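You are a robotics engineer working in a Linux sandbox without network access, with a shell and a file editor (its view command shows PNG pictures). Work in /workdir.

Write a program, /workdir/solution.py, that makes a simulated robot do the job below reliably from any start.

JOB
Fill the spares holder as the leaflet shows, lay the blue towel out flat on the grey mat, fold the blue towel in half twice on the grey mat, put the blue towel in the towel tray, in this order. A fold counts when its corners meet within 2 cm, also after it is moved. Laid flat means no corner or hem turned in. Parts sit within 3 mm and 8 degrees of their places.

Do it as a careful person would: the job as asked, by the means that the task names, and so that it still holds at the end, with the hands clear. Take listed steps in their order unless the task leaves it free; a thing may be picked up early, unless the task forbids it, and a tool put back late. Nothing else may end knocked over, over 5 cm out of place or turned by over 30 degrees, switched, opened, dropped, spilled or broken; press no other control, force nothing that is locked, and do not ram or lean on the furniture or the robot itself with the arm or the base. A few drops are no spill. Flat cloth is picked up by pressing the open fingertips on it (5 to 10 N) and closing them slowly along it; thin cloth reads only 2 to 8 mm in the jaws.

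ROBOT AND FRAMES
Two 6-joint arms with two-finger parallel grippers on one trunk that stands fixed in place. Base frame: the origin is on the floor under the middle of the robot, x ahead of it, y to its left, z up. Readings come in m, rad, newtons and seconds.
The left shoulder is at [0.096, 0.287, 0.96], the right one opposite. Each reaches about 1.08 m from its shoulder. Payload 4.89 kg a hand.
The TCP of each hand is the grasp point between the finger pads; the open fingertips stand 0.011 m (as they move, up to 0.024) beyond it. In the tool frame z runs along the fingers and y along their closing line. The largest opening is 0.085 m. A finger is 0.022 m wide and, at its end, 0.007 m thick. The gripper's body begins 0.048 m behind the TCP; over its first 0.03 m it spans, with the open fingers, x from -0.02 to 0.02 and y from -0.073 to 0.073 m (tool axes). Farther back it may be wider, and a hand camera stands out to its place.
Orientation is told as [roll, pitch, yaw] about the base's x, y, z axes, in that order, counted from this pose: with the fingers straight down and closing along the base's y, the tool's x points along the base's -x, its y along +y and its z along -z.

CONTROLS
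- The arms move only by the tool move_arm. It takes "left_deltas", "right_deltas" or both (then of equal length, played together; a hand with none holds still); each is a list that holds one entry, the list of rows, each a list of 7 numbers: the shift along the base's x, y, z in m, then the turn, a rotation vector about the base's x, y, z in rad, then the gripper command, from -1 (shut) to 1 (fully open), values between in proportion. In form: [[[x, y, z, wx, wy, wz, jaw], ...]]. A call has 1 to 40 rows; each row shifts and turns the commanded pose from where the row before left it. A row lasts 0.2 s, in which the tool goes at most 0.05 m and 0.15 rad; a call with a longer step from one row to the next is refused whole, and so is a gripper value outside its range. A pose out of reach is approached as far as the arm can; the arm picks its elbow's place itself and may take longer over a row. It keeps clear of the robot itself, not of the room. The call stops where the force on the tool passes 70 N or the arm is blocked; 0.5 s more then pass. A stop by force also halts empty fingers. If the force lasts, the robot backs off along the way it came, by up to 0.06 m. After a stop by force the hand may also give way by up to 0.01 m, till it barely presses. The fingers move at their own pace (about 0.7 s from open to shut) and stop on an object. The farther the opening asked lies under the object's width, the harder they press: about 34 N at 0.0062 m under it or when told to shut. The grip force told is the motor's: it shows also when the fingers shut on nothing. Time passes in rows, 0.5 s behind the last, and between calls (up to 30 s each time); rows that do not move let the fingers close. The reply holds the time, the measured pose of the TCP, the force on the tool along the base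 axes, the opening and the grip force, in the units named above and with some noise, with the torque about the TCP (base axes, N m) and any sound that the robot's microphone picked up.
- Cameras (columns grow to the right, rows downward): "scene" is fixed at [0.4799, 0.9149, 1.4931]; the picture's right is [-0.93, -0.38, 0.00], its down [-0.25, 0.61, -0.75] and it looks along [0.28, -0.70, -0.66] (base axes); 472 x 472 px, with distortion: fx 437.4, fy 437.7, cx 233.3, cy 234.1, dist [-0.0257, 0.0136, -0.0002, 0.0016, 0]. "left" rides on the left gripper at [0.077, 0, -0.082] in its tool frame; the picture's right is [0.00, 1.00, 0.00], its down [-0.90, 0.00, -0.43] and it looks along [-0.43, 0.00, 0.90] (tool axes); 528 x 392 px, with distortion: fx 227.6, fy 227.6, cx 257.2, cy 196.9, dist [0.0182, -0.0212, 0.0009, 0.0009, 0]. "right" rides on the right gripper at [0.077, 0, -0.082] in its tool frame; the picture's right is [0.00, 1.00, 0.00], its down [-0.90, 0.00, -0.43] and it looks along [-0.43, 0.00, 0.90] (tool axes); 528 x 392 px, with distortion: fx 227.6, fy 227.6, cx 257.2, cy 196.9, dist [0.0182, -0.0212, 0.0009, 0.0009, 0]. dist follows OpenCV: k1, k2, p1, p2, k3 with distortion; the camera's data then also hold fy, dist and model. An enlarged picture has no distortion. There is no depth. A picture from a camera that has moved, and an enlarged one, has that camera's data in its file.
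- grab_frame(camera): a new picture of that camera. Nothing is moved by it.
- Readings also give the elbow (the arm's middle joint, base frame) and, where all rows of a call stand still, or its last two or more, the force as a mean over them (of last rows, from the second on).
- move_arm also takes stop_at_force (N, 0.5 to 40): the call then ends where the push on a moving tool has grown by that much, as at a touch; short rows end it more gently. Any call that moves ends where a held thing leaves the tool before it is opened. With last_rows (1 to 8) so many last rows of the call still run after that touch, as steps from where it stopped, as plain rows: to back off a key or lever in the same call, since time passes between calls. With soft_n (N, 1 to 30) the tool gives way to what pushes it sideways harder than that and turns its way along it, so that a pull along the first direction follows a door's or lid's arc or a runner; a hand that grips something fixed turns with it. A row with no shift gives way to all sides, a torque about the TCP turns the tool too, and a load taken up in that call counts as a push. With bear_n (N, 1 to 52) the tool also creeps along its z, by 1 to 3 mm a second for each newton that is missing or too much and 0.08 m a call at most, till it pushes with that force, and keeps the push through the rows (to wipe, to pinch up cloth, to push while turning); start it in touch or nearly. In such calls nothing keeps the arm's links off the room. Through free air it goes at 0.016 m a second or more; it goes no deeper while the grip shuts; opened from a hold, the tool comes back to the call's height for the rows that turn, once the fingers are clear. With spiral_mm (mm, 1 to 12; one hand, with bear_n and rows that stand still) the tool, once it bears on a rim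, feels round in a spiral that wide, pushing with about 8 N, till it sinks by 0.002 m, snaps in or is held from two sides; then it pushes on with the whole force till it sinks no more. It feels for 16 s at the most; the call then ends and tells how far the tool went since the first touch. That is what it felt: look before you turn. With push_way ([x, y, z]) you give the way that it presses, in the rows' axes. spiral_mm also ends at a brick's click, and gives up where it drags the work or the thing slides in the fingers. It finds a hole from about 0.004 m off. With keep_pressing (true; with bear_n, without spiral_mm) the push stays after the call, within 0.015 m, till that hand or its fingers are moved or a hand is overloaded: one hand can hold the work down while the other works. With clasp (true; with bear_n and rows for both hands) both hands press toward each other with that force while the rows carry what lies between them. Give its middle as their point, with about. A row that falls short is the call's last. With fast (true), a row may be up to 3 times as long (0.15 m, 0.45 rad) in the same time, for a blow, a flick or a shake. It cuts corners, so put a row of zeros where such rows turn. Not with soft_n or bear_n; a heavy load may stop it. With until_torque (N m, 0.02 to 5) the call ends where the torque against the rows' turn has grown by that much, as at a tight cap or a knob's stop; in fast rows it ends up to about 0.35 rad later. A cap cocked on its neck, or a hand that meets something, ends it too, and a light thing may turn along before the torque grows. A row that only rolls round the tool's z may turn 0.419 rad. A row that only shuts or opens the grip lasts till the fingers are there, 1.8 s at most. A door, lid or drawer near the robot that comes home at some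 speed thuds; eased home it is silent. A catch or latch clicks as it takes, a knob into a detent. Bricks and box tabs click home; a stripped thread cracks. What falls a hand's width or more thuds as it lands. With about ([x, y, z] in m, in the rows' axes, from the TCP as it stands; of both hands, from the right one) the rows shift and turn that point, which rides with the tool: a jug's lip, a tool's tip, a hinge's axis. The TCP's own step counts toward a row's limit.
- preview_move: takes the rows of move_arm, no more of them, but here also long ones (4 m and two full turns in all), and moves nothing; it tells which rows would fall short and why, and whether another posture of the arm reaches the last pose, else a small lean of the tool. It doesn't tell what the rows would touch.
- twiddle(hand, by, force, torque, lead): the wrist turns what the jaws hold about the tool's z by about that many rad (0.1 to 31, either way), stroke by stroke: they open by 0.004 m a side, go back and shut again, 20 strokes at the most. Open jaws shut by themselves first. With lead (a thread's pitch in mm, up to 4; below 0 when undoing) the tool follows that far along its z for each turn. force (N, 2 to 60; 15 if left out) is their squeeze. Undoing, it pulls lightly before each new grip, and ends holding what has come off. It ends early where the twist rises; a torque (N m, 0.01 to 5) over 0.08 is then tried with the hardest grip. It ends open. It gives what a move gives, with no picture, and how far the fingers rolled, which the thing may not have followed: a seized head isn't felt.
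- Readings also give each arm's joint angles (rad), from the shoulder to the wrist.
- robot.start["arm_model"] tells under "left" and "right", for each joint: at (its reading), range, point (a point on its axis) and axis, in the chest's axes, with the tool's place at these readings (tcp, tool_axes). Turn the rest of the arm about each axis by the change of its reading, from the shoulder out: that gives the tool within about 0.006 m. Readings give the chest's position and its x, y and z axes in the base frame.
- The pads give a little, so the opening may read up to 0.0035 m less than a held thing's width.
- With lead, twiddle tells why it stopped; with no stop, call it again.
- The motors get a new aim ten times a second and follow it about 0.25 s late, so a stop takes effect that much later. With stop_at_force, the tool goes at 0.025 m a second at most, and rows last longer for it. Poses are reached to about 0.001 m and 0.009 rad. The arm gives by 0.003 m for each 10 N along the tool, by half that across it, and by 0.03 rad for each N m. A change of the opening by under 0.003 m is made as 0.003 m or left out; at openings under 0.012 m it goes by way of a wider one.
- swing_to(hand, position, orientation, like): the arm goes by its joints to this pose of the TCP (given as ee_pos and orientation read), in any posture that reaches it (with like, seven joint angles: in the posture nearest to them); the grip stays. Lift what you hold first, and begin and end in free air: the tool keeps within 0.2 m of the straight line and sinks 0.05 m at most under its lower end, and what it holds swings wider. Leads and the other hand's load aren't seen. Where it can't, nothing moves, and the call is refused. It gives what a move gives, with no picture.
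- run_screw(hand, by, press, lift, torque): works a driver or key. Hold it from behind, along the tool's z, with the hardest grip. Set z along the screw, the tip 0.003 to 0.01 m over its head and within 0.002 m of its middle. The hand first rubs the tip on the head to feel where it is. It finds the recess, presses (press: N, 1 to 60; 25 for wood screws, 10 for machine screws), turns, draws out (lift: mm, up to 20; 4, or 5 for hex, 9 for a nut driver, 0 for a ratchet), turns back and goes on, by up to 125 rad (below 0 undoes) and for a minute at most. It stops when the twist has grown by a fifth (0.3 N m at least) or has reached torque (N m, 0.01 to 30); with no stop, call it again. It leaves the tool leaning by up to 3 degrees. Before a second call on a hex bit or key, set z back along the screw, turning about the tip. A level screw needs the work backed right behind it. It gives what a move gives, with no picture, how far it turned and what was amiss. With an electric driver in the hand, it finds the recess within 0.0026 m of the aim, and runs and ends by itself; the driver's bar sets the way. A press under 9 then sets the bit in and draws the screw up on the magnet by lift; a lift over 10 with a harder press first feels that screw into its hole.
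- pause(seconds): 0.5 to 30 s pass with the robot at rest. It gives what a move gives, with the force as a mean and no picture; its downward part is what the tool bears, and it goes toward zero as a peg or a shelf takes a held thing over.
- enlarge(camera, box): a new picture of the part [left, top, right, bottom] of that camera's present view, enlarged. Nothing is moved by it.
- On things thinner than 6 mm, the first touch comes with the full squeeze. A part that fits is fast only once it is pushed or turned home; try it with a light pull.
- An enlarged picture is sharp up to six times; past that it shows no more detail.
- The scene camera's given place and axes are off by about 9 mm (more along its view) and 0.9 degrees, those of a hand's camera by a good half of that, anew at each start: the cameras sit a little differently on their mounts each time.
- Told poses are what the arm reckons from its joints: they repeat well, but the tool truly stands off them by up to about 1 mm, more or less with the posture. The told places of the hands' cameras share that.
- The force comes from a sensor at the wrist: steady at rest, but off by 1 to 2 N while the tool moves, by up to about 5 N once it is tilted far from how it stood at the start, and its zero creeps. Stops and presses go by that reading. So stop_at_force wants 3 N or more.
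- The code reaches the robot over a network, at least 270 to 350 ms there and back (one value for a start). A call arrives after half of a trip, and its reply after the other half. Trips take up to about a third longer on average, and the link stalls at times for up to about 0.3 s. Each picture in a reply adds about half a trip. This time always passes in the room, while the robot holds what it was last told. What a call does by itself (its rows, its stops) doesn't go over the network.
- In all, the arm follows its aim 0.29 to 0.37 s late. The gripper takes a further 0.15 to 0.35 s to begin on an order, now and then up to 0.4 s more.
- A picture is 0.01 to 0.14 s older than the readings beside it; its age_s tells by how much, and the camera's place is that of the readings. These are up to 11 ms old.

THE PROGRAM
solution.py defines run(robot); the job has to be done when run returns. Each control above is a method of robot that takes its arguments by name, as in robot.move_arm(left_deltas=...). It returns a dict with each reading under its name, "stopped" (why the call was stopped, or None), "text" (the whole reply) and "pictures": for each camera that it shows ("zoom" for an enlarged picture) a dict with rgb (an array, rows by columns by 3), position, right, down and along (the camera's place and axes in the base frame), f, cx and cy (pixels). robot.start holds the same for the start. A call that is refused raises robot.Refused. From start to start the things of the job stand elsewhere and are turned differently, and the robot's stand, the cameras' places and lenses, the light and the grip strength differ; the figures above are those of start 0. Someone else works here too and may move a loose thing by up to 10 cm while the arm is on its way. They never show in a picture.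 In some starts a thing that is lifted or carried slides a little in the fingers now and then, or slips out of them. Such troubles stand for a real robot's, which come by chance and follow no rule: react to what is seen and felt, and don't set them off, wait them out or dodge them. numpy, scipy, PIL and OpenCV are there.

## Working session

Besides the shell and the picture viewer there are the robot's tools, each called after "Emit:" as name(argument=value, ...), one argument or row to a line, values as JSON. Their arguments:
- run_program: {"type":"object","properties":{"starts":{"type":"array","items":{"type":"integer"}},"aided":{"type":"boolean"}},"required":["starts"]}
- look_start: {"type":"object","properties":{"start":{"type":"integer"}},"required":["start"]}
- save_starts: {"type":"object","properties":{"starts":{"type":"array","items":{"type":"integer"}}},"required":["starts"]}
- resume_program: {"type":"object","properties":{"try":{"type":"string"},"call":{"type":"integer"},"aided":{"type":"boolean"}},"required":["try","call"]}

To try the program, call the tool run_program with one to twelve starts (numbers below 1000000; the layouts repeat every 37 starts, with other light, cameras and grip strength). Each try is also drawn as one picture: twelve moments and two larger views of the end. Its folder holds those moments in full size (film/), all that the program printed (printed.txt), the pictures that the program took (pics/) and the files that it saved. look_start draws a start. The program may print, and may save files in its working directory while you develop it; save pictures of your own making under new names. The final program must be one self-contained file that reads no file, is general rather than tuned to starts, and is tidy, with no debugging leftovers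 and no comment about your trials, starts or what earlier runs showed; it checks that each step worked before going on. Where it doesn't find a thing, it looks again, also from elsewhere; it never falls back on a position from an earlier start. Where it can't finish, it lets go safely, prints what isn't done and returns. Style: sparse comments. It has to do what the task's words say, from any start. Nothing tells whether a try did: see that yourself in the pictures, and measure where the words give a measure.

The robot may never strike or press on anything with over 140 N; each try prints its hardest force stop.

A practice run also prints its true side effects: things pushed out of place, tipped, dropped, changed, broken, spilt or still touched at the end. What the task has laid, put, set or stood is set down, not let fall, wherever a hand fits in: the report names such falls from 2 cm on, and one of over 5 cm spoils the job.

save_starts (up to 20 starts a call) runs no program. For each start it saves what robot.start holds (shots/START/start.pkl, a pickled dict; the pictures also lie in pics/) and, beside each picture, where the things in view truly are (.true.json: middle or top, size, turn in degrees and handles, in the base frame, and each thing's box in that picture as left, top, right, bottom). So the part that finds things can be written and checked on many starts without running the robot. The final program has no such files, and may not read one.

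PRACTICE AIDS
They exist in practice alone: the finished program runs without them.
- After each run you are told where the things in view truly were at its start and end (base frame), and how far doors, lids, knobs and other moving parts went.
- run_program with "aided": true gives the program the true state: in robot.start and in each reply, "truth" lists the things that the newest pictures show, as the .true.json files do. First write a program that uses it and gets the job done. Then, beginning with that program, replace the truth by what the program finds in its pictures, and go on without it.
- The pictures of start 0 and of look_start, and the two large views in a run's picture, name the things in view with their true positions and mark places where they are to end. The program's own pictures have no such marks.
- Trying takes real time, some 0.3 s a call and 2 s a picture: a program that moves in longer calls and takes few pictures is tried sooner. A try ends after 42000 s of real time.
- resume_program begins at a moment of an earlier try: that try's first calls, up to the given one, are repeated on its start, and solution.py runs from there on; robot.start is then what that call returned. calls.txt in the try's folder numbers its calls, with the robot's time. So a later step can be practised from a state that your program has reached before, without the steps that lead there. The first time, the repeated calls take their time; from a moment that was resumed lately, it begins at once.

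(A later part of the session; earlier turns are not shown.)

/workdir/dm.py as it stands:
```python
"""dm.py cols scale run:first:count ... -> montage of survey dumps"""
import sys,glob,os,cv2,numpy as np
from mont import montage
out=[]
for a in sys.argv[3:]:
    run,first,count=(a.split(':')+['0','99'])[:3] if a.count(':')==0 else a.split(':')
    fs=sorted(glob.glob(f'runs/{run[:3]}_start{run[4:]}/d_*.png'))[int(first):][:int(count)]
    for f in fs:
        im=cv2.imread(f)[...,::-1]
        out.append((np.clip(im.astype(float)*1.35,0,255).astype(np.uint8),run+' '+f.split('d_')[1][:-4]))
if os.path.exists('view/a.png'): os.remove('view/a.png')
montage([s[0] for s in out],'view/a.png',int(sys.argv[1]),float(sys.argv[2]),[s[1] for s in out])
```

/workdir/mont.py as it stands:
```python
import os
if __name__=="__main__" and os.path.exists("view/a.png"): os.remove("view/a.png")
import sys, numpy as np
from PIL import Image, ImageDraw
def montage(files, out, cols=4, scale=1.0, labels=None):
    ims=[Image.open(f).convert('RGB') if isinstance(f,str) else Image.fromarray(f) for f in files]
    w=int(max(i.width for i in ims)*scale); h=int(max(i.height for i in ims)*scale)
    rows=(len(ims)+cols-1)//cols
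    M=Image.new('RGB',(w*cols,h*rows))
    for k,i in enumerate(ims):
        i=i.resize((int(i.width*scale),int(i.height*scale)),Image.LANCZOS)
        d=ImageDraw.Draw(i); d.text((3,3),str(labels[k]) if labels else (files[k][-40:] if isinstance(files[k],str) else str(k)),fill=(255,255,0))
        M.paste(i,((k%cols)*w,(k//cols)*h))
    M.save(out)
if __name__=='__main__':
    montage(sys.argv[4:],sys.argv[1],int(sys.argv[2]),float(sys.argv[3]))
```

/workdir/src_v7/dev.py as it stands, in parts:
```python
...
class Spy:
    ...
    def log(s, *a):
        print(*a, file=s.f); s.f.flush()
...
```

Emit:
run_program(
  starts=[1,2,3,4,5,6,7,16,17,18,20,21],
  aided=true,
)

```text
start 1: the program ran to its end; ended at 1056 s after 434 calls; force stops 0; side effects: none; picture: runs/030_start1/film.png
truly, at the start (base frame, m): wide torch cup middle [0.852, 0.4, 0.764], turned 67.0 degrees; wide torch cup middle [0.722, 0.393, 0.764], turned 57.0 degrees; gas lens middle [0.736, 0.456, 0.762], turned 146.0 degrees; gas lens middle [0.787, 0.414, 0.762], turned -144.0 degrees; gas lens middle [0.733, 0.592, 0.762], turned -129.0 degrees; small torch cup middle [0.798, 0.487, 0.763], turned -155.0 degrees; small torch cup middle [0.705, 0.335, 0.763], turned -107.0 degrees; small torch cup middle [0.808, 0.338, 0.763], turned -169.0 degrees; torch back cap middle [0.764, 0.343, 0.761], turned 23.0 degrees; torch back cap middle [0.684, 0.545, 0.761], turned 102.0 degrees; blue towel middle [0.762, -0.237, 0.755], its own corners [[0.732, -0.249, 0.741], [0.699, -0.292, 0.762], [0.716, -0.276, 0.753], [0.849, -0.139, 0.741]], 28% lying open; grey mat top [0.871, 0.1, 0.744], turned -90.0 degrees; towel tray top [1.021, -0.245, 0.744], turned -90.0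 degrees
truly, at the end (base frame, m): wide torch cup middle [0.946, 0.523, 0.769], turned 76.0 degrees; wide torch cup middle [0.945, 0.474, 0.769], turned 111.0 degrees; gas lens middle [0.945, 0.429, 0.767], turned 150.0 degrees; gas lens middle [0.945, 0.345, 0.767], turned -139.0 degrees; gas lens middle [0.945, 0.387, 0.767], turned -144.0 degrees; small torch cup middle [0.897, 0.478, 0.769], turned -163.0 degrees; small torch cup middle [0.897, 0.522, 0.769], turned -92.0 degrees; small torch cup middle [0.898, 0.435, 0.769], turned -162.0 degrees; torch back cap middle [0.898, 0.389, 0.766], turned 29.0 degrees; torch back cap middle [0.897, 0.345, 0.766], turned 85.0 degrees; blue towel middle [0.847, 0.075, 0.745], its own corners [[0.681, 0.205, 0.745], [0.709, -0.055, 0.763], [1.013, -0.052, 0.745], [0.998, 0.222, 0.745]], 100% lying open; grey mat top [0.871, 0.1, 0.744], turned -90.0 degrees; towel tray top [1.02, -0.245, 0.744], turned -90.0 degrees; towel tray middle [1.02, -0.245, 0.755], turned -90.0 degrees; leaflet middle [1.166, 0.42, 0.873], turned -89.0 degrees; safety goggles middle [1.246, -0.361, 0.777], turned -78.0 degrees
the towel is not laid flat

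start 2: the program ran to its end; ended at 1301 s after 534 calls; force stops 0; side effects: none; picture: runs/030_start2/film.png
truly, at the start (base frame, m): wide torch cup middle [0.691, 0.378, 0.764], turned 5.0 degrees; wide torch cup middle [0.74, 0.31, 0.764], turned 121.0 degrees; gas lens middle [0.687, 0.176, 0.762], turned -89.0 degrees; gas lens middle [0.745, 0.41, 0.762], turned 42.0 degrees; gas lens middle [0.811, 0.25, 0.762], turned -147.0 degrees; small torch cup middle [0.686, 0.48, 0.763], turned 91.0 degrees; small torch cup middle [0.704, 0.261, 0.763], turned 88.0 degrees; small torch cup middle [0.786, 0.367, 0.763], turned -111.0 degrees; torch back cap middle [0.65, 0.194, 0.761], turned -32.0 degrees; torch back cap middle [0.757, 0.25, 0.761], turned -45.0 degrees; blue towel middle [0.702, -0.398, 0.757], its own corners [[0.681, -0.404, 0.741], [0.647, -0.457, 0.762], [0.685, -0.388, 0.776], [0.777, -0.312, 0.741]], 26% lying open; grey mat top [0.821, -0.05, 0.744], turned -90.0 degrees; towel tray top [0.973, -0.377, 0.744], turned -89.0 degrees; towel tray middle [0.973, -0.377, 0.755], turned -89.0 degrees
truly, at the end (base frame, m): wide torch cup middle [0.895, 0.325, 0.769], turned 175.0 degrees; wide torch cup middle [0.896, 0.373, 0.769], turned 128.0 degrees; gas lens middle [0.895, 0.237, 0.767], turned -67.0 degrees; gas lens middle [0.896, 0.195, 0.767], turned 80.0 degrees; gas lens middle [0.896, 0.279, 0.767], turned -132.0 degrees; small torch cup middle [0.847, 0.372, 0.769], turned 81.0 degrees; small torch cup middle [0.848, 0.328, 0.769], turned 95.0 degrees; small torch cup middle [0.85, 0.282, 0.768], turned 84.0 degrees; torch back cap middle [0.848, 0.239, 0.766], turned -23.0 degrees; torch back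 cap middle [0.848, 0.196, 0.766], turned -49.0 degrees; blue towel middle [0.679, -0.017, 0.736], its own corners [[0.583, -0.182, 0.705], [0.593, 0.083, 0.649], [0.733, 0.111, 0.746], [0.756, -0.11, 0.747]], 65% lying open; grey mat top [0.821, -0.05, 0.744], turned -90.0 degrees; towel tray top [0.973, -0.377, 0.744], turned -89.0 degrees; towel tray middle [0.973, -0.377, 0.755], turned -89.0 degrees
holder: the wide cup slipped from the fingers
towel: the towel would not slide to the table's edge
towel: the towel would not slide to the table's edge
towel: the towel would not slide to the table's edge
towel: the towel would not slide to the table's edge
towel: the towel would not slide to the table's edge
the towel is not laid flat

start 3: the program ran to its end; ended at 815 s after 324 calls; force stops 0; side effects: none; picture: runs/030_start3/film.png
truly, at the start (base frame, m): wide torch cup middle [0.662, 0.274, 0.764], turned -68.0 degrees; wide torch cup middle [0.731, 0.523, 0.764], turned 66.0 degrees; gas lens middle [0.725, 0.305, 0.762], turned 122.0 degrees; gas lens middle [0.61, 0.211, 0.762], turned -109.0 degrees; gas lens middle [0.658, 0.331, 0.762], turned 57.0 degrees; small torch cup middle [0.649, 0.453, 0.763], turned 165.0 degrees; small torch cup middle [0.769, 0.317, 0.763], turned -27.0 degrees; small torch cup middle [0.716, 0.444, 0.763], turned -19.0 degrees; torch back cap middle [0.707, 0.401, 0.761], turned -24.0 degrees; torch back cap middle [0.749, 0.372, 0.761], turned 107.0 degrees; blue towel middle [0.718, -0.394, 0.757], its own corners [[0.696, -0.399, 0.741], [0.7, -0.478, 0.745], [0.681, -0.431, 0.778], [0.807, -0.306, 0.741]], 28% lying open; grey mat top [0.821, 0.0, 0.744], turned -90.0 degrees;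 towel tray top [0.971, -0.345, 0.744], turned -90.0 degrees
truly, at the end (base frame, m): wide torch cup middle [0.894, 0.375, 0.769], turned -103.0 degrees; wide torch cup middle [0.896, 0.423, 0.769], turned 57.0 degrees; gas lens middle [0.895, 0.245, 0.767], turned 132.0 degrees; gas lens middle [0.895, 0.288, 0.767], turned -93.0 degrees; gas lens middle [0.896, 0.329, 0.767], turned 58.0 degrees; small torch cup middle [0.847, 0.378, 0.769], turned 159.0 degrees; small torch cup middle [0.848, 0.423, 0.769], turned -18.0 degrees; small torch cup middle [0.848, 0.335, 0.769], turned -17.0 degrees; torch back cap middle [0.848, 0.246, 0.766], turned -34.0 degrees; torch back cap middle [0.848, 0.289, 0.766], turned 101.0 degrees; blue towel middle [0.958, -0.322, 0.748], its own corners [[0.912, -0.236, 0.752], [0.908, -0.239, 0.757], [0.913, -0.241, 0.763], [0.908, -0.238, 0.751]], 26% lying open; grey mat top [0.821, 0.0, 0.744], turned -90.0 degrees; towel tray top [0.971, -0.345, 0.744], turned -90.0 degrees; towel tray middle [0.971, -0.345, 0.755], turned -90.0 degrees; safety goggles middle [1.196, -0.46, 0.777], turned -78.0 degrees
towel: the towel slipped from the left hand

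start 4: the program ran to its end; ended at 810 s after 345 calls; force stops 0; side effects: none; picture: runs/030_start4/film.png
truly, at the start (base frame, m): wide torch cup middle [0.666, 0.243, 0.764], turned 11.0 degrees; wide torch cup middle [0.87, 0.546, 0.764], turned 82.0 degrees; gas lens middle [0.678, 0.339, 0.762], turned -170.0 degrees; gas lens middle [0.681, 0.422, 0.762], turned -151.0 degrees; gas lens middle [0.725, 0.438, 0.762], turned 9.0 degrees; small torch cup middle [0.653, 0.298, 0.763], turned 95.0 degrees; small torch cup middle [0.714, 0.496, 0.763], turned 55.0 degrees; small torch cup middle [0.658, 0.498, 0.763], turned -164.0 degrees; torch back cap middle [0.777, 0.415, 0.761], turned -69.0 degrees; torch back cap middle [0.811, 0.258, 0.761], turned 119.0 degrees; blue towel middle [0.748, -0.35, 0.76], its own corners [[0.714, -0.356, 0.741], [0.72, -0.44, 0.763], [0.685, -0.37, 0.773], [0.824, -0.25, 0.741]], 24% lying open; grey mat top [0.821, 0.0, 0.744], turned -90.0 degrees
truly, at the end (base frame, m): wide torch cup middle [0.895, 0.422, 0.769], turned 29.0 degrees; wide torch cup middle [0.895, 0.374, 0.769], turned 21.0 degrees; gas lens middle [0.895, 0.245, 0.767], turned 176.0 degrees; gas lens middle [0.896, 0.33, 0.767], turned -158.0 degrees; gas lens middle [0.895, 0.287, 0.767], turned -2.0 degrees; small torch cup middle [0.848, 0.423, 0.769], turned 106.0 degrees; small torch cup middle [0.848, 0.335, 0.769], turned 43.0 degrees; small torch cup middle [0.847, 0.378, 0.769], turned -174.0 degrees; torch back cap middle [0.848, 0.29, 0.766], turned -77.0 degrees; torch back cap middle [0.848, 0.246, 0.766], turned 119.0 degrees; blue towel middle [0.819, -0.011, 0.746], its own corners [[0.679, -0.164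, 0.746], [0.656, 0.108, 0.752], [0.915, 0.141, 0.754], [0.938, -0.111, 0.746]], 87% lying open; grey mat top [0.821, 0.0, 0.744], turned -90.0 degrees; towel tray top [0.971, -0.345, 0.744], turned -90.0 degrees; towel tray middle [0.971, -0.345, 0.755], turned -90.0 degrees; leaflet middle [1.153, 0.293, 0.873], turned -83.0 degrees; safety goggles middle [1.196, -0.46, 0.777], turned -78.0 degrees
towel: the towel would not slide to the table's edge
towel: the towel would not slide to the table's edge
towel: the towel would not slide to the table's edge
the towel is not laid flat

start 5: the program ran to its end; ended at 896 s after 379 calls; force stops 0; side effects: none; picture: runs/030_start5/film.png
truly, at the start (base frame, m): wide torch cup middle [0.688, 0.378, 0.764], turned -140.0 degrees; wide torch cup middle [0.77, 0.372, 0.764], turned -141.0 degrees; gas lens middle [0.695, 0.294, 0.762], turned -126.0 degrees; gas lens middle [0.76, 0.29, 0.762], turned 47.0 degrees; gas lens middle [0.643, 0.293, 0.762], turned -179.0 degrees; small torch cup middle [0.713, 0.425, 0.763], turned -87.0 degrees; small torch cup middle [0.88, 0.569, 0.763], turned -69.0 degrees; small torch cup middle [0.681, 0.492, 0.763], turned 134.0 degrees; torch back cap middle [0.73, 0.52, 0.761], turned 12.0 degrees; torch back cap middle [0.774, 0.54, 0.761], turned 45.0 degrees; blue towel middle [0.727, -0.348, 0.756], its own corners [[0.704, -0.353, 0.741], [0.71, -0.423, 0.752], [0.696, -0.379, 0.766], [0.826, -0.274, 0.741]], 29% lying open; grey mat top [0.821, 0.05, 0.744], turned -90.0 degrees; towel tray top [0.971, -0.295, 0.744], turned -90.0 degrees
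truly, at the end (base frame, m): wide torch cup middle [0.896, 0.425, 0.769], turned -76.0 degrees; wide torch cup middle [0.895, 0.472, 0.769], turned -133.0 degrees; gas lens middle [0.895, 0.338, 0.767], turned -173.0 degrees; gas lens middle [0.895, 0.38, 0.767], turned 81.0 degrees; gas lens middle [0.895, 0.296, 0.767], turned 76.0 degrees; small torch cup middle [0.848, 0.428, 0.769], turned -86.0 degrees; small torch cup middle [0.847, 0.472, 0.769], turned -75.0 degrees; small torch cup middle [0.848, 0.384, 0.769], turned 123.0 degrees; torch back cap middle [0.848, 0.339, 0.766], turned -1.0 degrees; torch back cap middle [0.847, 0.296, 0.766], turned 27.0 degrees; blue towel middle [0.795, 0.03, 0.747], its own corners [[0.909, -0.06, 0.776], [0.892, 0.109, 0.75], [0.648, 0.175, 0.745], [0.635, -0.095, 0.745]], 89% lying open; grey mat top [0.821, 0.05, 0.744], turned -90.0 degrees; towel tray top [0.971, -0.295, 0.744], turned -90.0 degrees; leaflet middle [1.133, 0.275, 0.873], turned -93.0 degrees; towel tray middle [0.971, -0.295, 0.755], turned -90.0 degrees; safety goggles middle [1.196, -0.41, 0.777], turned -78.0 degrees
holder: the gas lens slipped from the fingers
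towel: the towel would not slide to the table's edge
towel: the towel would not slide to the table's edge
towel: the towel would not slide to the table's edge
towel: the towel would not slide to the table's edge
the towel is not laid flat

start 6: the program ran to its end; ended at 1070 s after 433 calls; force stops 0; side effects: none; picture: runs/030_start6/film.png
truly, at the start (base frame, m): wide torch cup middle [0.788, 0.308, 0.764], turned 91.0 degrees; wide torch cup middle [0.718, 0.379, 0.764], turned -155.0 degrees; gas lens middle [0.709, 0.324, 0.762], turned -46.0 degrees; gas lens middle [0.745, 0.456, 0.762], turned 60.0 degrees; gas lens middle [0.653, 0.358, 0.762], turned -138.0 degrees; small torch cup middle [0.661, 0.484, 0.763], turned 116.0 degrees; small torch cup middle [0.91, 0.536, 0.763], turned -67.0 degrees; small torch cup middle [0.744, 0.508, 0.763], turned -62.0 degrees; torch back cap middle [0.765, 0.417, 0.761], turned 82.0 degrees; torch back cap middle [0.828, 0.262, 0.761], turned -165.0 degrees; blue towel middle [0.714, -0.3, 0.757], its own corners [[0.696, -0.297, 0.741], [0.65, -0.346, 0.762], [0.658, -0.325, 0.76], [0.816, -0.24, 0.741]], 24% lying open; grey mat top [0.821, 0.05, 0.744], turned -90.0 degrees; towel tray top [0.971, -0.295, 0.744], turned -90.0 degrees
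truly, at the end (base frame, m): wide torch cup middle [0.896, 0.425, 0.769], turned 160.0 degrees; wide torch cup middle [0.894, 0.472, 0.769], turned -146.0 degrees; gas lens middle [0.895, 0.38, 0.767], turned -39.0 degrees; gas lens middle [0.896, 0.337, 0.767], turned 72.0 degrees; gas lens middle [0.895, 0.296, 0.767], turned -139.0 degrees; small torch cup middle [0.848, 0.384, 0.769], turned 108.0 degrees; small torch cup middle [0.847, 0.472, 0.769], turned -70.0 degrees; small torch cup middle [0.847, 0.428, 0.769], turned -68.0 degrees; torch back cap middle [0.848, 0.339, 0.766], turned 77.0 degrees; torch back cap middle [0.847, 0.295, 0.766], turned -162.0 degrees; blue towel middle [0.951, -0.271, 0.748], its own corners [[0.901, -0.184, 0.748], [0.889, -0.195, 0.747], [0.894, -0.195, 0.751], [0.891, -0.196, 0.75]], 26% lying open; grey mat top [0.821, 0.05, 0.744], turned -90.0 degrees; towel tray top [0.971, -0.295, 0.744], turned -90.0 degrees; towel tray middle [0.971, -0.295, 0.755], turned -90.0 degrees; safety goggles middle [1.196, -0.41, 0.777], turned -78.0 degrees

start 7: the program ran to its end; ended at 824 s after 346 calls; force stops 0; side effects: none; picture: runs/030_start7/film.png
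truly, at the start (base frame, m): wide torch cup middle [0.728, 0.294, 0.764], turned -89.0 degrees; wide torch cup middle [0.806, 0.317, 0.764], turned 99.0 degrees; gas lens middle [0.72, 0.523, 0.762], turned 103.0 degrees; gas lens middle [0.751, 0.427, 0.762], turned 38.0 degrees; gas lens middle [0.669, 0.302, 0.762], turned -34.0 degrees; small torch cup middle [0.951, 0.441, 0.763], turned 65.0 degrees; small torch cup middle [0.791, 0.407, 0.763], turned 179.0 degrees; small torch cup middle [0.675, 0.231, 0.763], turned -108.0 degrees; torch back cap middle [0.7, 0.479, 0.761], turned 96.0 degrees; torch back cap middle [0.729, 0.368, 0.761], turned 124.0 degrees; blue towel middle [0.71, -0.327, 0.757], its own corners [[0.69, -0.336, 0.741], [0.649, -0.386, 0.767], [0.698, -0.313, 0.778], [0.795, -0.24, 0.741]], 27% lying open; grey mat top [0.821, 0.0, 0.744], turned -90.0 degrees; towel tray top [0.971, -0.345, 0.744], turned -90.0 degrees
truly, at the end (base frame, m): wide torch cup middle [0.894, 0.422, 0.769], turned -78.0 degrees; wide torch cup middle [0.894, 0.374, 0.769], turned 55.0 degrees; gas lens middle [0.894, 0.246, 0.767], turned 86.0 degrees; gas lens middle [0.896, 0.33, 0.767], turned 40.0 degrees; gas lens middle [0.895, 0.287, 0.767], turned -31.0 degrees; small torch cup middle [0.847, 0.334, 0.769], turned 57.0 degrees; small torch cup middle [0.847, 0.422, 0.769], turned -179.0 degrees; small torch cup middle [0.847, 0.378, 0.769], turned -94.0 degrees; torch back cap middle [0.846, 0.245, 0.766], turned 79.0 degrees; torch back cap middle [0.847, 0.289, 0.766], turned 119.0 degrees; blue towel middle [0.794, -0.014, 0.746], its own corners [[0.959, -0.139, 0.745], [0.946, 0.129, 0.746], [0.633, 0.117, 0.746], [0.655, -0.147,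 0.762]], 98% lying open; grey mat top [0.821, 0.0, 0.744], turned -90.0 degrees; towel tray middle [0.971, -0.345, 0.755], turned -90.0 degrees; leaflet middle [1.132, 0.347, 0.873], turned -83.0 degrees; safety goggles middle [1.196, -0.46, 0.777], turned -78.0 degrees
towel: the towel would not slide to the table's edge
towel: the towel would not slide to the table's edge
the towel is not laid flat

start 16: the program ran to its end; ended at 1257 s after 526 calls; force stops 0; side effects: none; picture: runs/030_start16/film.png
truly, at the start (base frame, m): wide torch cup middle [0.781, 0.445, 0.764], turned 85.0 degrees; wide torch cup middle [0.684, 0.306, 0.764], turned -172.0 degrees; gas lens middle [0.778, 0.565, 0.762], turned -39.0 degrees; gas lens middle [0.756, 0.318, 0.762], turned -107.0 degrees; gas lens middle [0.727, 0.424, 0.762], turned 158.0 degrees; small torch cup middle [0.683, 0.577, 0.763], turned -47.0 degrees; small torch cup middle [0.728, 0.547, 0.763], turned 83.0 degrees; small torch cup middle [0.716, 0.47, 0.763], turned -118.0 degrees; torch back cap middle [0.662, 0.393, 0.761], turned -68.0 degrees; torch back cap middle [0.8, 0.28, 0.761], turned 42.0 degrees; blue towel middle [0.72, -0.303, 0.758], its own corners [[0.692, -0.312, 0.741], [0.662, -0.36, 0.76], [0.663, -0.338, 0.76], [0.816, -0.223, 0.741]], 25% lying open; grey mat top [0.821, 0.05, 0.744], turned -90.0 degrees; towel tray top [0.973, -0.299, 0.744], turned -90.0 degrees
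truly, at the end (base frame, m): wide torch cup middle [0.895, 0.472, 0.769], turned 87.0 degrees; wide torch cup middle [0.895, 0.425, 0.769], turned -106.0 degrees; gas lens middle [0.895, 0.379, 0.767], turned -50.0 degrees; gas lens middle [0.895, 0.295, 0.767], turned -104.0 degrees; gas lens middle [0.895, 0.338, 0.767], turned 157.0 degrees; small torch cup middle [0.846, 0.472, 0.769], turned -56.0 degrees; small torch cup middle [0.848, 0.429, 0.769], turned 74.0 degrees; small torch cup middle [0.848, 0.384, 0.769], turned -124.0 degrees; torch back cap middle [0.847, 0.295, 0.766], turned -74.0 degrees; torch back cap middle [0.848, 0.339, 0.766], turned 47.0 degrees; blue towel middle [0.873, 0.106, 0.75], its own corners [[0.917, -0.093, 0.745], [0.954, 0.127, 0.765], [0.717, 0.238, 0.764], [0.906, 0.152, 0.748]], 48% lying open; grey mat top [0.821, 0.05, 0.744], turned -90.0 degrees; towel tray top [0.973, -0.299, 0.744], turned -90.0 degrees; towel tray middle [0.973, -0.299, 0.755], turned -90.0 degrees; leaflet middle [1.117, 0.376, 0.873], turned -89.0 degrees; safety goggles middle [1.196, -0.41, 0.777], turned -78.0 degrees
holder: the wide cup is not in the fingers
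towel: the towel slipped from the right hand
towel: the towel would not slide to the table's edge
the towel is not laid flat

start 17: the program ran to its end; ended at 1339 s after 543 calls; force stops 0; side effects: none; picture: runs/030_start17/film.png
truly, at the start (base frame, m): wide torch cup middle [0.688, 0.443, 0.764], turned 124.0 degrees; wide torch cup middle [0.783, 0.268, 0.764], turned 78.0 degrees; gas lens middle [0.834, 0.564, 0.762], turned -132.0 degrees; gas lens middle [0.761, 0.474, 0.762], turned -177.0 degrees; gas lens middle [0.724, 0.327, 0.762], turned -40.0 degrees; small torch cup middle [0.722, 0.56, 0.763], turned 130.0 degrees; small torch cup middle [0.665, 0.297, 0.763], turned -129.0 degrees; small torch cup middle [0.639, 0.443, 0.763], turned -148.0 degrees; torch back cap middle [0.639, 0.347, 0.761], turned -104.0 degrees; torch back cap middle [0.673, 0.395, 0.761], turned 0.0 degrees; blue towel middle [0.747, -0.308, 0.756], its own corners [[0.726, -0.312, 0.741], [0.7, -0.376, 0.767], [0.698, -0.328, 0.767], [0.833, -0.218, 0.741]], 27% lying open; grey mat top [0.821, 0.05, 0.744], turned -90.0 degrees; towel tray top [0.971, -0.295, 0.744], turned -90.0 degrees
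truly, at the end (base frame, m): wide torch cup middle [0.895, 0.424, 0.769], turned 163.0 degrees; wide torch cup middle [0.896, 0.473, 0.769], turned 94.0 degrees; gas lens middle [0.895, 0.379, 0.767], turned -141.0 degrees; gas lens middle [0.895, 0.296, 0.767], turned 180.0 degrees; gas lens middle [0.896, 0.337, 0.767], turned -31.0 degrees; small torch cup middle [0.848, 0.473, 0.769], turned 124.0 degrees; small torch cup middle [0.848, 0.428, 0.769], turned -116.0 degrees; small torch cup middle [0.847, 0.385, 0.769], turned -152.0 degrees; torch back cap middle [0.847, 0.339, 0.766], turned -103.0 degrees; torch back cap middle [0.847, 0.295, 0.766], turned -6.0 degrees; blue towel middle [0.817, 0.048, 0.747], its own corners [[0.687, 0.204, 0.745], [0.65, -0.058, 0.745], [0.955, -0.104, 0.755], [0.894, 0.139, 0.758]], 88% lying open; grey mat top [0.821, 0.05, 0.744], turned -90.0 degrees; towel tray top [0.971, -0.295, 0.744], turned -90.0 degrees; towel tray middle [0.971, -0.295, 0.755], turned -90.0 degrees; leaflet middle [1.135, 0.346, 0.873], turned -90.0 degrees; safety goggles middle [1.196, -0.41, 0.777], turned -78.0 degrees
towel: no corner of the towel was found
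towel: the towel would not slide to the table's edge
the towel is not laid flat

start 18: the program ran to its end; ended at 1049 s after 448 calls; force stops 0; side effects: none; picture: runs/030_start18/film.png
truly, at the start (base frame, m): wide torch cup middle [0.674, 0.485, 0.764], turned -145.0 degrees; wide torch cup middle [0.606, 0.321, 0.764], turned 147.0 degrees; gas lens middle [0.686, 0.344, 0.762], turned 23.0 degrees; gas lens middle [0.777, 0.201, 0.762], turned -25.0 degrees; gas lens middle [0.656, 0.191, 0.762], turned -104.0 degrees; small torch cup middle [0.753, 0.288, 0.763], turned 136.0 degrees; small torch cup middle [0.703, 0.407, 0.763], turned 109.0 degrees; small torch cup middle [0.808, 0.278, 0.763], turned -111.0 degrees; torch back cap middle [0.699, 0.297, 0.761], turned -118.0 degrees; torch back cap middle [0.718, 0.191, 0.761], turned 96.0 degrees; blue towel middle [0.716, -0.389, 0.756], its own corners [[0.699, -0.394, 0.741], [0.661, -0.448, 0.758], [0.662, -0.453, 0.757], [0.831, -0.321, 0.741]], 29% lying open; grey mat top [0.821, -0.05, 0.744], turned -90.0 degrees; towel tray top [0.973, -0.394, 0.744], turned -90.0 degrees
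truly, at the end (base frame, m): wide torch cup middle [0.896, 0.373, 0.769], turned -153.0 degrees; wide torch cup middle [0.896, 0.325, 0.769], turned 103.0 degrees; gas lens middle [0.895, 0.195, 0.767], turned 29.0 degrees; gas lens middle [0.896, 0.238, 0.767], turned -9.0 degrees; gas lens middle [0.894, 0.28, 0.767], turned -77.0 degrees; small torch cup middle [0.848, 0.329, 0.769], turned 140.0 degrees; small torch cup middle [0.847, 0.373, 0.769], turned 106.0 degrees; small torch cup middle [0.848, 0.284, 0.769], turned -100.0 degrees; torch back cap middle [0.847, 0.196, 0.766], turned -123.0 degrees; torch back cap middle [0.848, 0.239, 0.766], turned 102.0 degrees; blue towel middle [0.82, -0.01, 0.747], its own corners [[0.915, -0.19, 0.77], [0.661, -0.122, 0.746], [0.738, 0.171, 0.741], [0.829, 0.091, 0.748]], 80% lying open; grey mat top [0.821, -0.05, 0.744], turned -90.0 degrees; towel tray top [0.973, -0.394, 0.744], turned -90.0 degrees; leaflet middle [1.15, 0.201, 0.873], turned -84.0 degrees; towel tray middle [0.973, -0.394, 0.755], turned -90.0 degrees; safety goggles middle [1.196, -0.51, 0.777], turned -78.0 degrees
towel: the towel would not slide to the table's edge
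towel: the towel would not slide to the table's edge
the towel is not laid flat

start 20: the program ran to its end; ended at 1098 s after 463 calls; force stops 0; side effects: none; picture: runs/030_start20/film.png
truly, at the start (base frame, m): wide torch cup middle [0.638, 0.366, 0.764], turned 152.0 degrees; wide torch cup middle [0.703, 0.414, 0.764], turned -145.0 degrees; gas lens middle [0.704, 0.285, 0.762], turned 129.0 degrees; gas lens middle [0.777, 0.282, 0.762], turned -64.0 degrees; gas lens middle [0.677, 0.468, 0.762], turned 13.0 degrees; small torch cup middle [0.736, 0.325, 0.763], turned -91.0 degrees; small torch cup middle [0.785, 0.361, 0.763], turned -48.0 degrees; small torch cup middle [0.754, 0.491, 0.763], turned 143.0 degrees; torch back cap middle [0.705, 0.359, 0.761], turned 96.0 degrees; torch back cap middle [0.759, 0.552, 0.761], turned -43.0 degrees; blue towel middle [0.743, -0.352, 0.759], its own corners [[0.726, -0.353, 0.741], [0.707, -0.419, 0.766], [0.794, -0.369, 0.798], [0.827, -0.269, 0.741]], 28% lying open; grey mat top [0.821, 0.0, 0.744], turned -90.0 degrees; towel tray top [0.971, -0.345, 0.744], turned -90.0 degrees
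truly, at the end (base frame, m): wide torch cup middle [0.895, 0.375, 0.769], turned 104.0 degrees; wide torch cup middle [0.894, 0.422, 0.769], turned -145.0 degrees; gas lens middle [0.896, 0.246, 0.767], turned 150.0 degrees; gas lens middle [0.895, 0.287, 0.767], turned -56.0 degrees; gas lens middle [0.895, 0.33, 0.767], turned 12.0 degrees; small torch cup middle [0.848, 0.423, 0.768], turned -82.0 degrees; small torch cup middle [0.847, 0.378, 0.769], turned -46.0 degrees; small torch cup middle [0.848, 0.334, 0.769], turned 132.0 degrees; torch back cap middle [0.848, 0.246, 0.766], turned 89.0 degrees; torch back cap middle [0.848, 0.289, 0.766], turned -63.0 degrees; blue towel middle [0.72, 0.002, 0.746], its own corners [[0.862, -0.14, 0.752], [0.59, -0.152, 0.746], [0.572, 0.143, 0.741], [0.803, 0.105, 0.763]], 93% lying open; grey mat top [0.821, 0.0, 0.744], turned -90.0 degrees; towel tray top [0.971, -0.345, 0.744], turned -90.0 degrees
towel: the towel would not slide to the table's edge
towel: the towel would not slide to the table's edge
towel: the towel would not slide to the table's edge
towel: the towel would not slide to the table's edge
towel: the towel would not slide to the table's edge
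towel: the towel would not slide to the table's edge
the towel is not laid flat

start 21: the program ran to its end; ended at 1369 s after 575 calls; force stops 0; side effects: none; picture: runs/030_start21/film.png
truly, at the start (base frame, m): wide torch cup middle [0.748, 0.244, 0.764], turned 128.0 degrees; wide torch cup middle [0.799, 0.507, 0.764], turned 34.0 degrees; gas lens middle [0.79, 0.398, 0.762], turned -19.0 degrees; gas lens middle [0.877, 0.536, 0.762], turned -142.0 degrees; gas lens middle [0.735, 0.381, 0.762], turned 97.0 degrees; small torch cup middle [0.812, 0.242, 0.763], turned -137.0 degrees; small torch cup middle [0.75, 0.422, 0.763], turned 81.0 degrees; small torch cup middle [0.834, 0.438, 0.763], turned 99.0 degrees; torch back cap middle [0.752, 0.309, 0.761], turned 174.0 degrees; torch back cap middle [0.69, 0.282, 0.761], turned 100.0 degrees; blue towel middle [0.748, -0.36, 0.758], its own corners [[0.73, -0.368, 0.741], [0.701, -0.421, 0.761], [0.704, -0.413, 0.761], [0.822, -0.277, 0.741]], 24% lying open; grey mat top [0.871, 0.0, 0.744], turned -90.0 degrees; towel tray top [1.021, -0.345, 0.744], turned -90.0 degrees
truly, at the end (base frame, m): wide torch cup middle [0.945, 0.374, 0.769], turned 91.0 degrees; wide torch cup middle [0.946, 0.423, 0.769], turned 27.0 degrees; gas lens middle [0.945, 0.287, 0.767], turned -22.0 degrees; gas lens middle [0.945, 0.33, 0.767], turned -148.0 degrees; gas lens middle [0.945, 0.246, 0.767], turned 64.0 degrees; small torch cup middle [0.898, 0.423, 0.769], turned -123.0 degrees; small torch cup middle [0.897, 0.378, 0.769], turned 78.0 degrees; small torch cup middle [0.898, 0.335, 0.769], turned 93.0 degrees; torch back cap middle [0.897, 0.29, 0.766], turned 176.0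 degrees; torch back cap middle [0.897, 0.245, 0.766], turned 101.0 degrees; blue towel middle [1.03, -0.355, 0.75], its own corners [[1.035, -0.256, 0.745], [0.948, -0.293, 0.747], [0.945, -0.28, 0.748], [0.958, -0.306, 0.761]], 31% lying open; grey mat top [0.871, 0.0, 0.744], turned -90.0 degrees; towel tray top [1.021, -0.345, 0.744], turned -90.0 degrees; towel tray middle [1.021, -0.345, 0.755], turned -90.0 degrees; safety goggles middle [1.246, -0.461, 0.777], turned -78.0 degrees
towel: the hands would get in each other's way
```

```bash
cd /workdir
cat > sq.sh <<'E'
#!/bin/bash
# sq.sh RUN pattern [width] [starts]: one line per start
for d in $(ls -d runs/$1_start* | sort -V); do s=${d##*start}; [ -n "$4" ] && ! [[ " $4 " == *" $s "* ]] && continue
echo "== $s: $(grep -h '^#' $d/log.txt | grep -E "$2" | sed -E "s/^# //; s/[][(),']//g; s/left/l/g; s/right/r/g; s/grip/g/; s/the towel //; s/survey/S/; s/share //; s/truth /t/; s/overhang/o/; s/ +/ /g; s/ skew/ k/; s/would not slide.*/noslide/; s/trouble/T/; s/result //; s/gaps //; s/ 0\.00/ ./g" | tr '\n' ';' | cut -c1-${3:-600})"; done
E
chmod +x sq.sh; ./sq.sh 030 'overhang|clamp|turned|ironed' 420; python3 dm.py 6 0.5 030_2:2:6 030_4:3:6 030_7:2:6 030_20:2:6
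```

```text
== 1: o 184 -43 -36;o 189 16 18;g 194 clamp True -0.0019 l .2 1.29 r .2 1.45;turned 203;o 216 15.0 45.5 -44.5;g 221 clamp True -0.0009 l .2 1.45;o 369 -55 -37;o 374 18 20;g 379 clamp True -0.0017 l .2 1.29 r .2 1.45;turned 387;ironed 393 r;o 395 -36 -43;o 400 15 11;g 405 clamp True -0.0019 l .2 1.29 r .25 1.45;turned 413;o 415 -35 -49;o 420 15 17;g 425 clamp True -0.0018 l .2 1.29 r .2 1.45;turned 434;
== 2: o 243 -40 -36;o 248 17 8;o 253 17 11;o 258 17 11;o 270 15 8;o 275 18 11;o 280 19 13;g 285 clamp True .11 l .17 1.39 r .24 1.23;turned 294;o 307 17.0 43.6 -46.6;g 312 clamp True .11 l .29 1.45;o 428 -91 -74;o 433 -6 14;o 438 3 16;o 443 7 19;o 455 4 14;o 460 11 22;o 465 5 22;o 470 4 22;o 482 1 17;o 487 6 23;o 492 2 22;o 497 6 22;o 509 2 15;o 514 4 18;o 519 5 19;o 524 6 18;
== 3: o 248 -70 -55;o 253 17 10;o 258 17 13;g 263 clamp True -0.0032 l .16 1.33 r .21 1.31;turned 272;o 285 24.0 44.9 -46.2;g 290 clamp True -0.0028 l .28 1.45;
== 4: o 187 -97 -146;o 192 7 -8;o 197 14 11;o 202 12 9;o 214 -7 6;o 219 4 9;o 224 1 7;o 229 -2 7;o 241 -2 3;o 246 4 9;o 251 2 12;o 256 3 9;o 315 -68 -84;o 320 13 -15;o 325 12 9;o 330 12 11;g 335 clamp True .37 l .28 1.31 r .28 1.29;turned 345;
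== 5: o 222 -65 -45;o 227 16 -12;o 232 18 -9;o 237 18 -7;o 249 15 -8;o 254 7 0;o 259 13 2;o 264 13 3;o 276 8 5;o 281 15 7;o 286 16 6;o 291 16 7;o 303 7 8;o 308 12 10;o 313 10 12;o 318 8 13;
== 6: o 187 -66 -35;o 192 14 18;g 197 clamp True -0.0001 l .15 1.25 r .15 1.37;turned 205;o 218 27.0 45.0 -44.8;g 223 clamp True -0.0003 l .25 1.45;o 362 -101 -97;o 367 15 19;g 372 clamp True .02 l .2 1.23 r .2 1.33;turned 381;o 394 24.0 44.5 -45.0;g 399 clamp True -0.0002 l .25 1.45;
== 7: o 189 -79 -40;o 194 17 3;o 199 18 5;o 204 19 6;ironed 266 r;o 268 -54 -35;o 273 -1 3;o 278 19 7;o 283 21 8;o 295 7 11;o 300 17 16;g 305 clamp True .05 l .24 1.33 r .24 1.31;turned 314;o 316 -68 -63;o 321 9 -9;o 326 14 14;g 331 clamp True .12 l .18 1.37 r .21 1.35;turned 346;
== 16: o 201 -83 -42;o 206 9 16;o 211 15 17;g 216 clamp True .4 l .76 1.27 r .19 1.37;turned 225;o 238 18.0 45.0 -40.9;g 243 clamp True .37 l .23 1.45;ironed 437 r;o 439 -103 -81;o 444 -17 1;o 449 -21 10;o 454 1 15;
== 17: o 180 -33 -33;o 185 16 18;g 190 clamp True -0.0002 l .2 1.27 r .2 1.37;turned 198;o 211 25.0 45.5 -43.4;g 216 clamp True -0.0004 l .23 1.45;ironed 485 l r;o 487 -50 -34;o 492 9 14;o 497 9 14;o 502 4 16;o 514 1 17;o 519 11 21;o 524 10 21;o 529 12 21;g 534 clamp True -0.0018 l .29 1.27 r .17 1.37;turned 543;
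== 18: o 182 -58 -39;o 187 18 16;g 192 clamp True .01 l .2 1.39 r .2 1.23;turned 200;o 213 19.0 46.7 -43.4;g 218 clamp True -0.0002 l .2 1.45;o 368 -103 -71;o 373 -8 -8;o 378 3 15;o 383 5 17;o 395 2 15;o 400 5 16;o 405 7 17;o 410 6 17;o 422 4 16;o 427 10 19;o 432 12 17;g 437 clamp True -0.0018 l .29 1.35 r .2 1.19;turned 448;
== 20: o 177 -74 -39;o 182 12 1;o 187 14 2;o 192 14 3;o 204 17 2;o 209 15 4;o 214 15 3;o 219 15 4;o 231 18 14;g 236 clamp True -0.0005 l .2 1.31 r .2 1.31;turned 245;o 258 23.0 45.4 -43.7;g 263 clamp True -0.0005 l .23 1.45;ironed 355 r;o 357 -84 -87;o 362 23 -29;o 367 24 -3;o 372 24 -1;o 384 22 -3;o 389 24 -2;o 394 23 3;o 399 24 3;o 411 24 1;o 416 23 4;o 421 23 4;o 426 23 5;o 438 23 4;o 443 24 4;o 448 23 5;o 453 23 5;
== 21: o 189 -46 -33;o 194 16 3;o 199 15 11;g 204 clamp True -0.0008 l .19 1.41 r .23 1.39;turned 213;o 226 23.0 45.4 -46.8;g 231 clamp True -0.0005 l .27 1.45;o 502 -57 -72;o 507 14 12;g 512 clamp True -0.0002 l .15 1.43 r .15 1.41;turned 523;o 536 21.0 43.3 -41.8;g 541 clamp True -0.0002 l .23 1.45;
```

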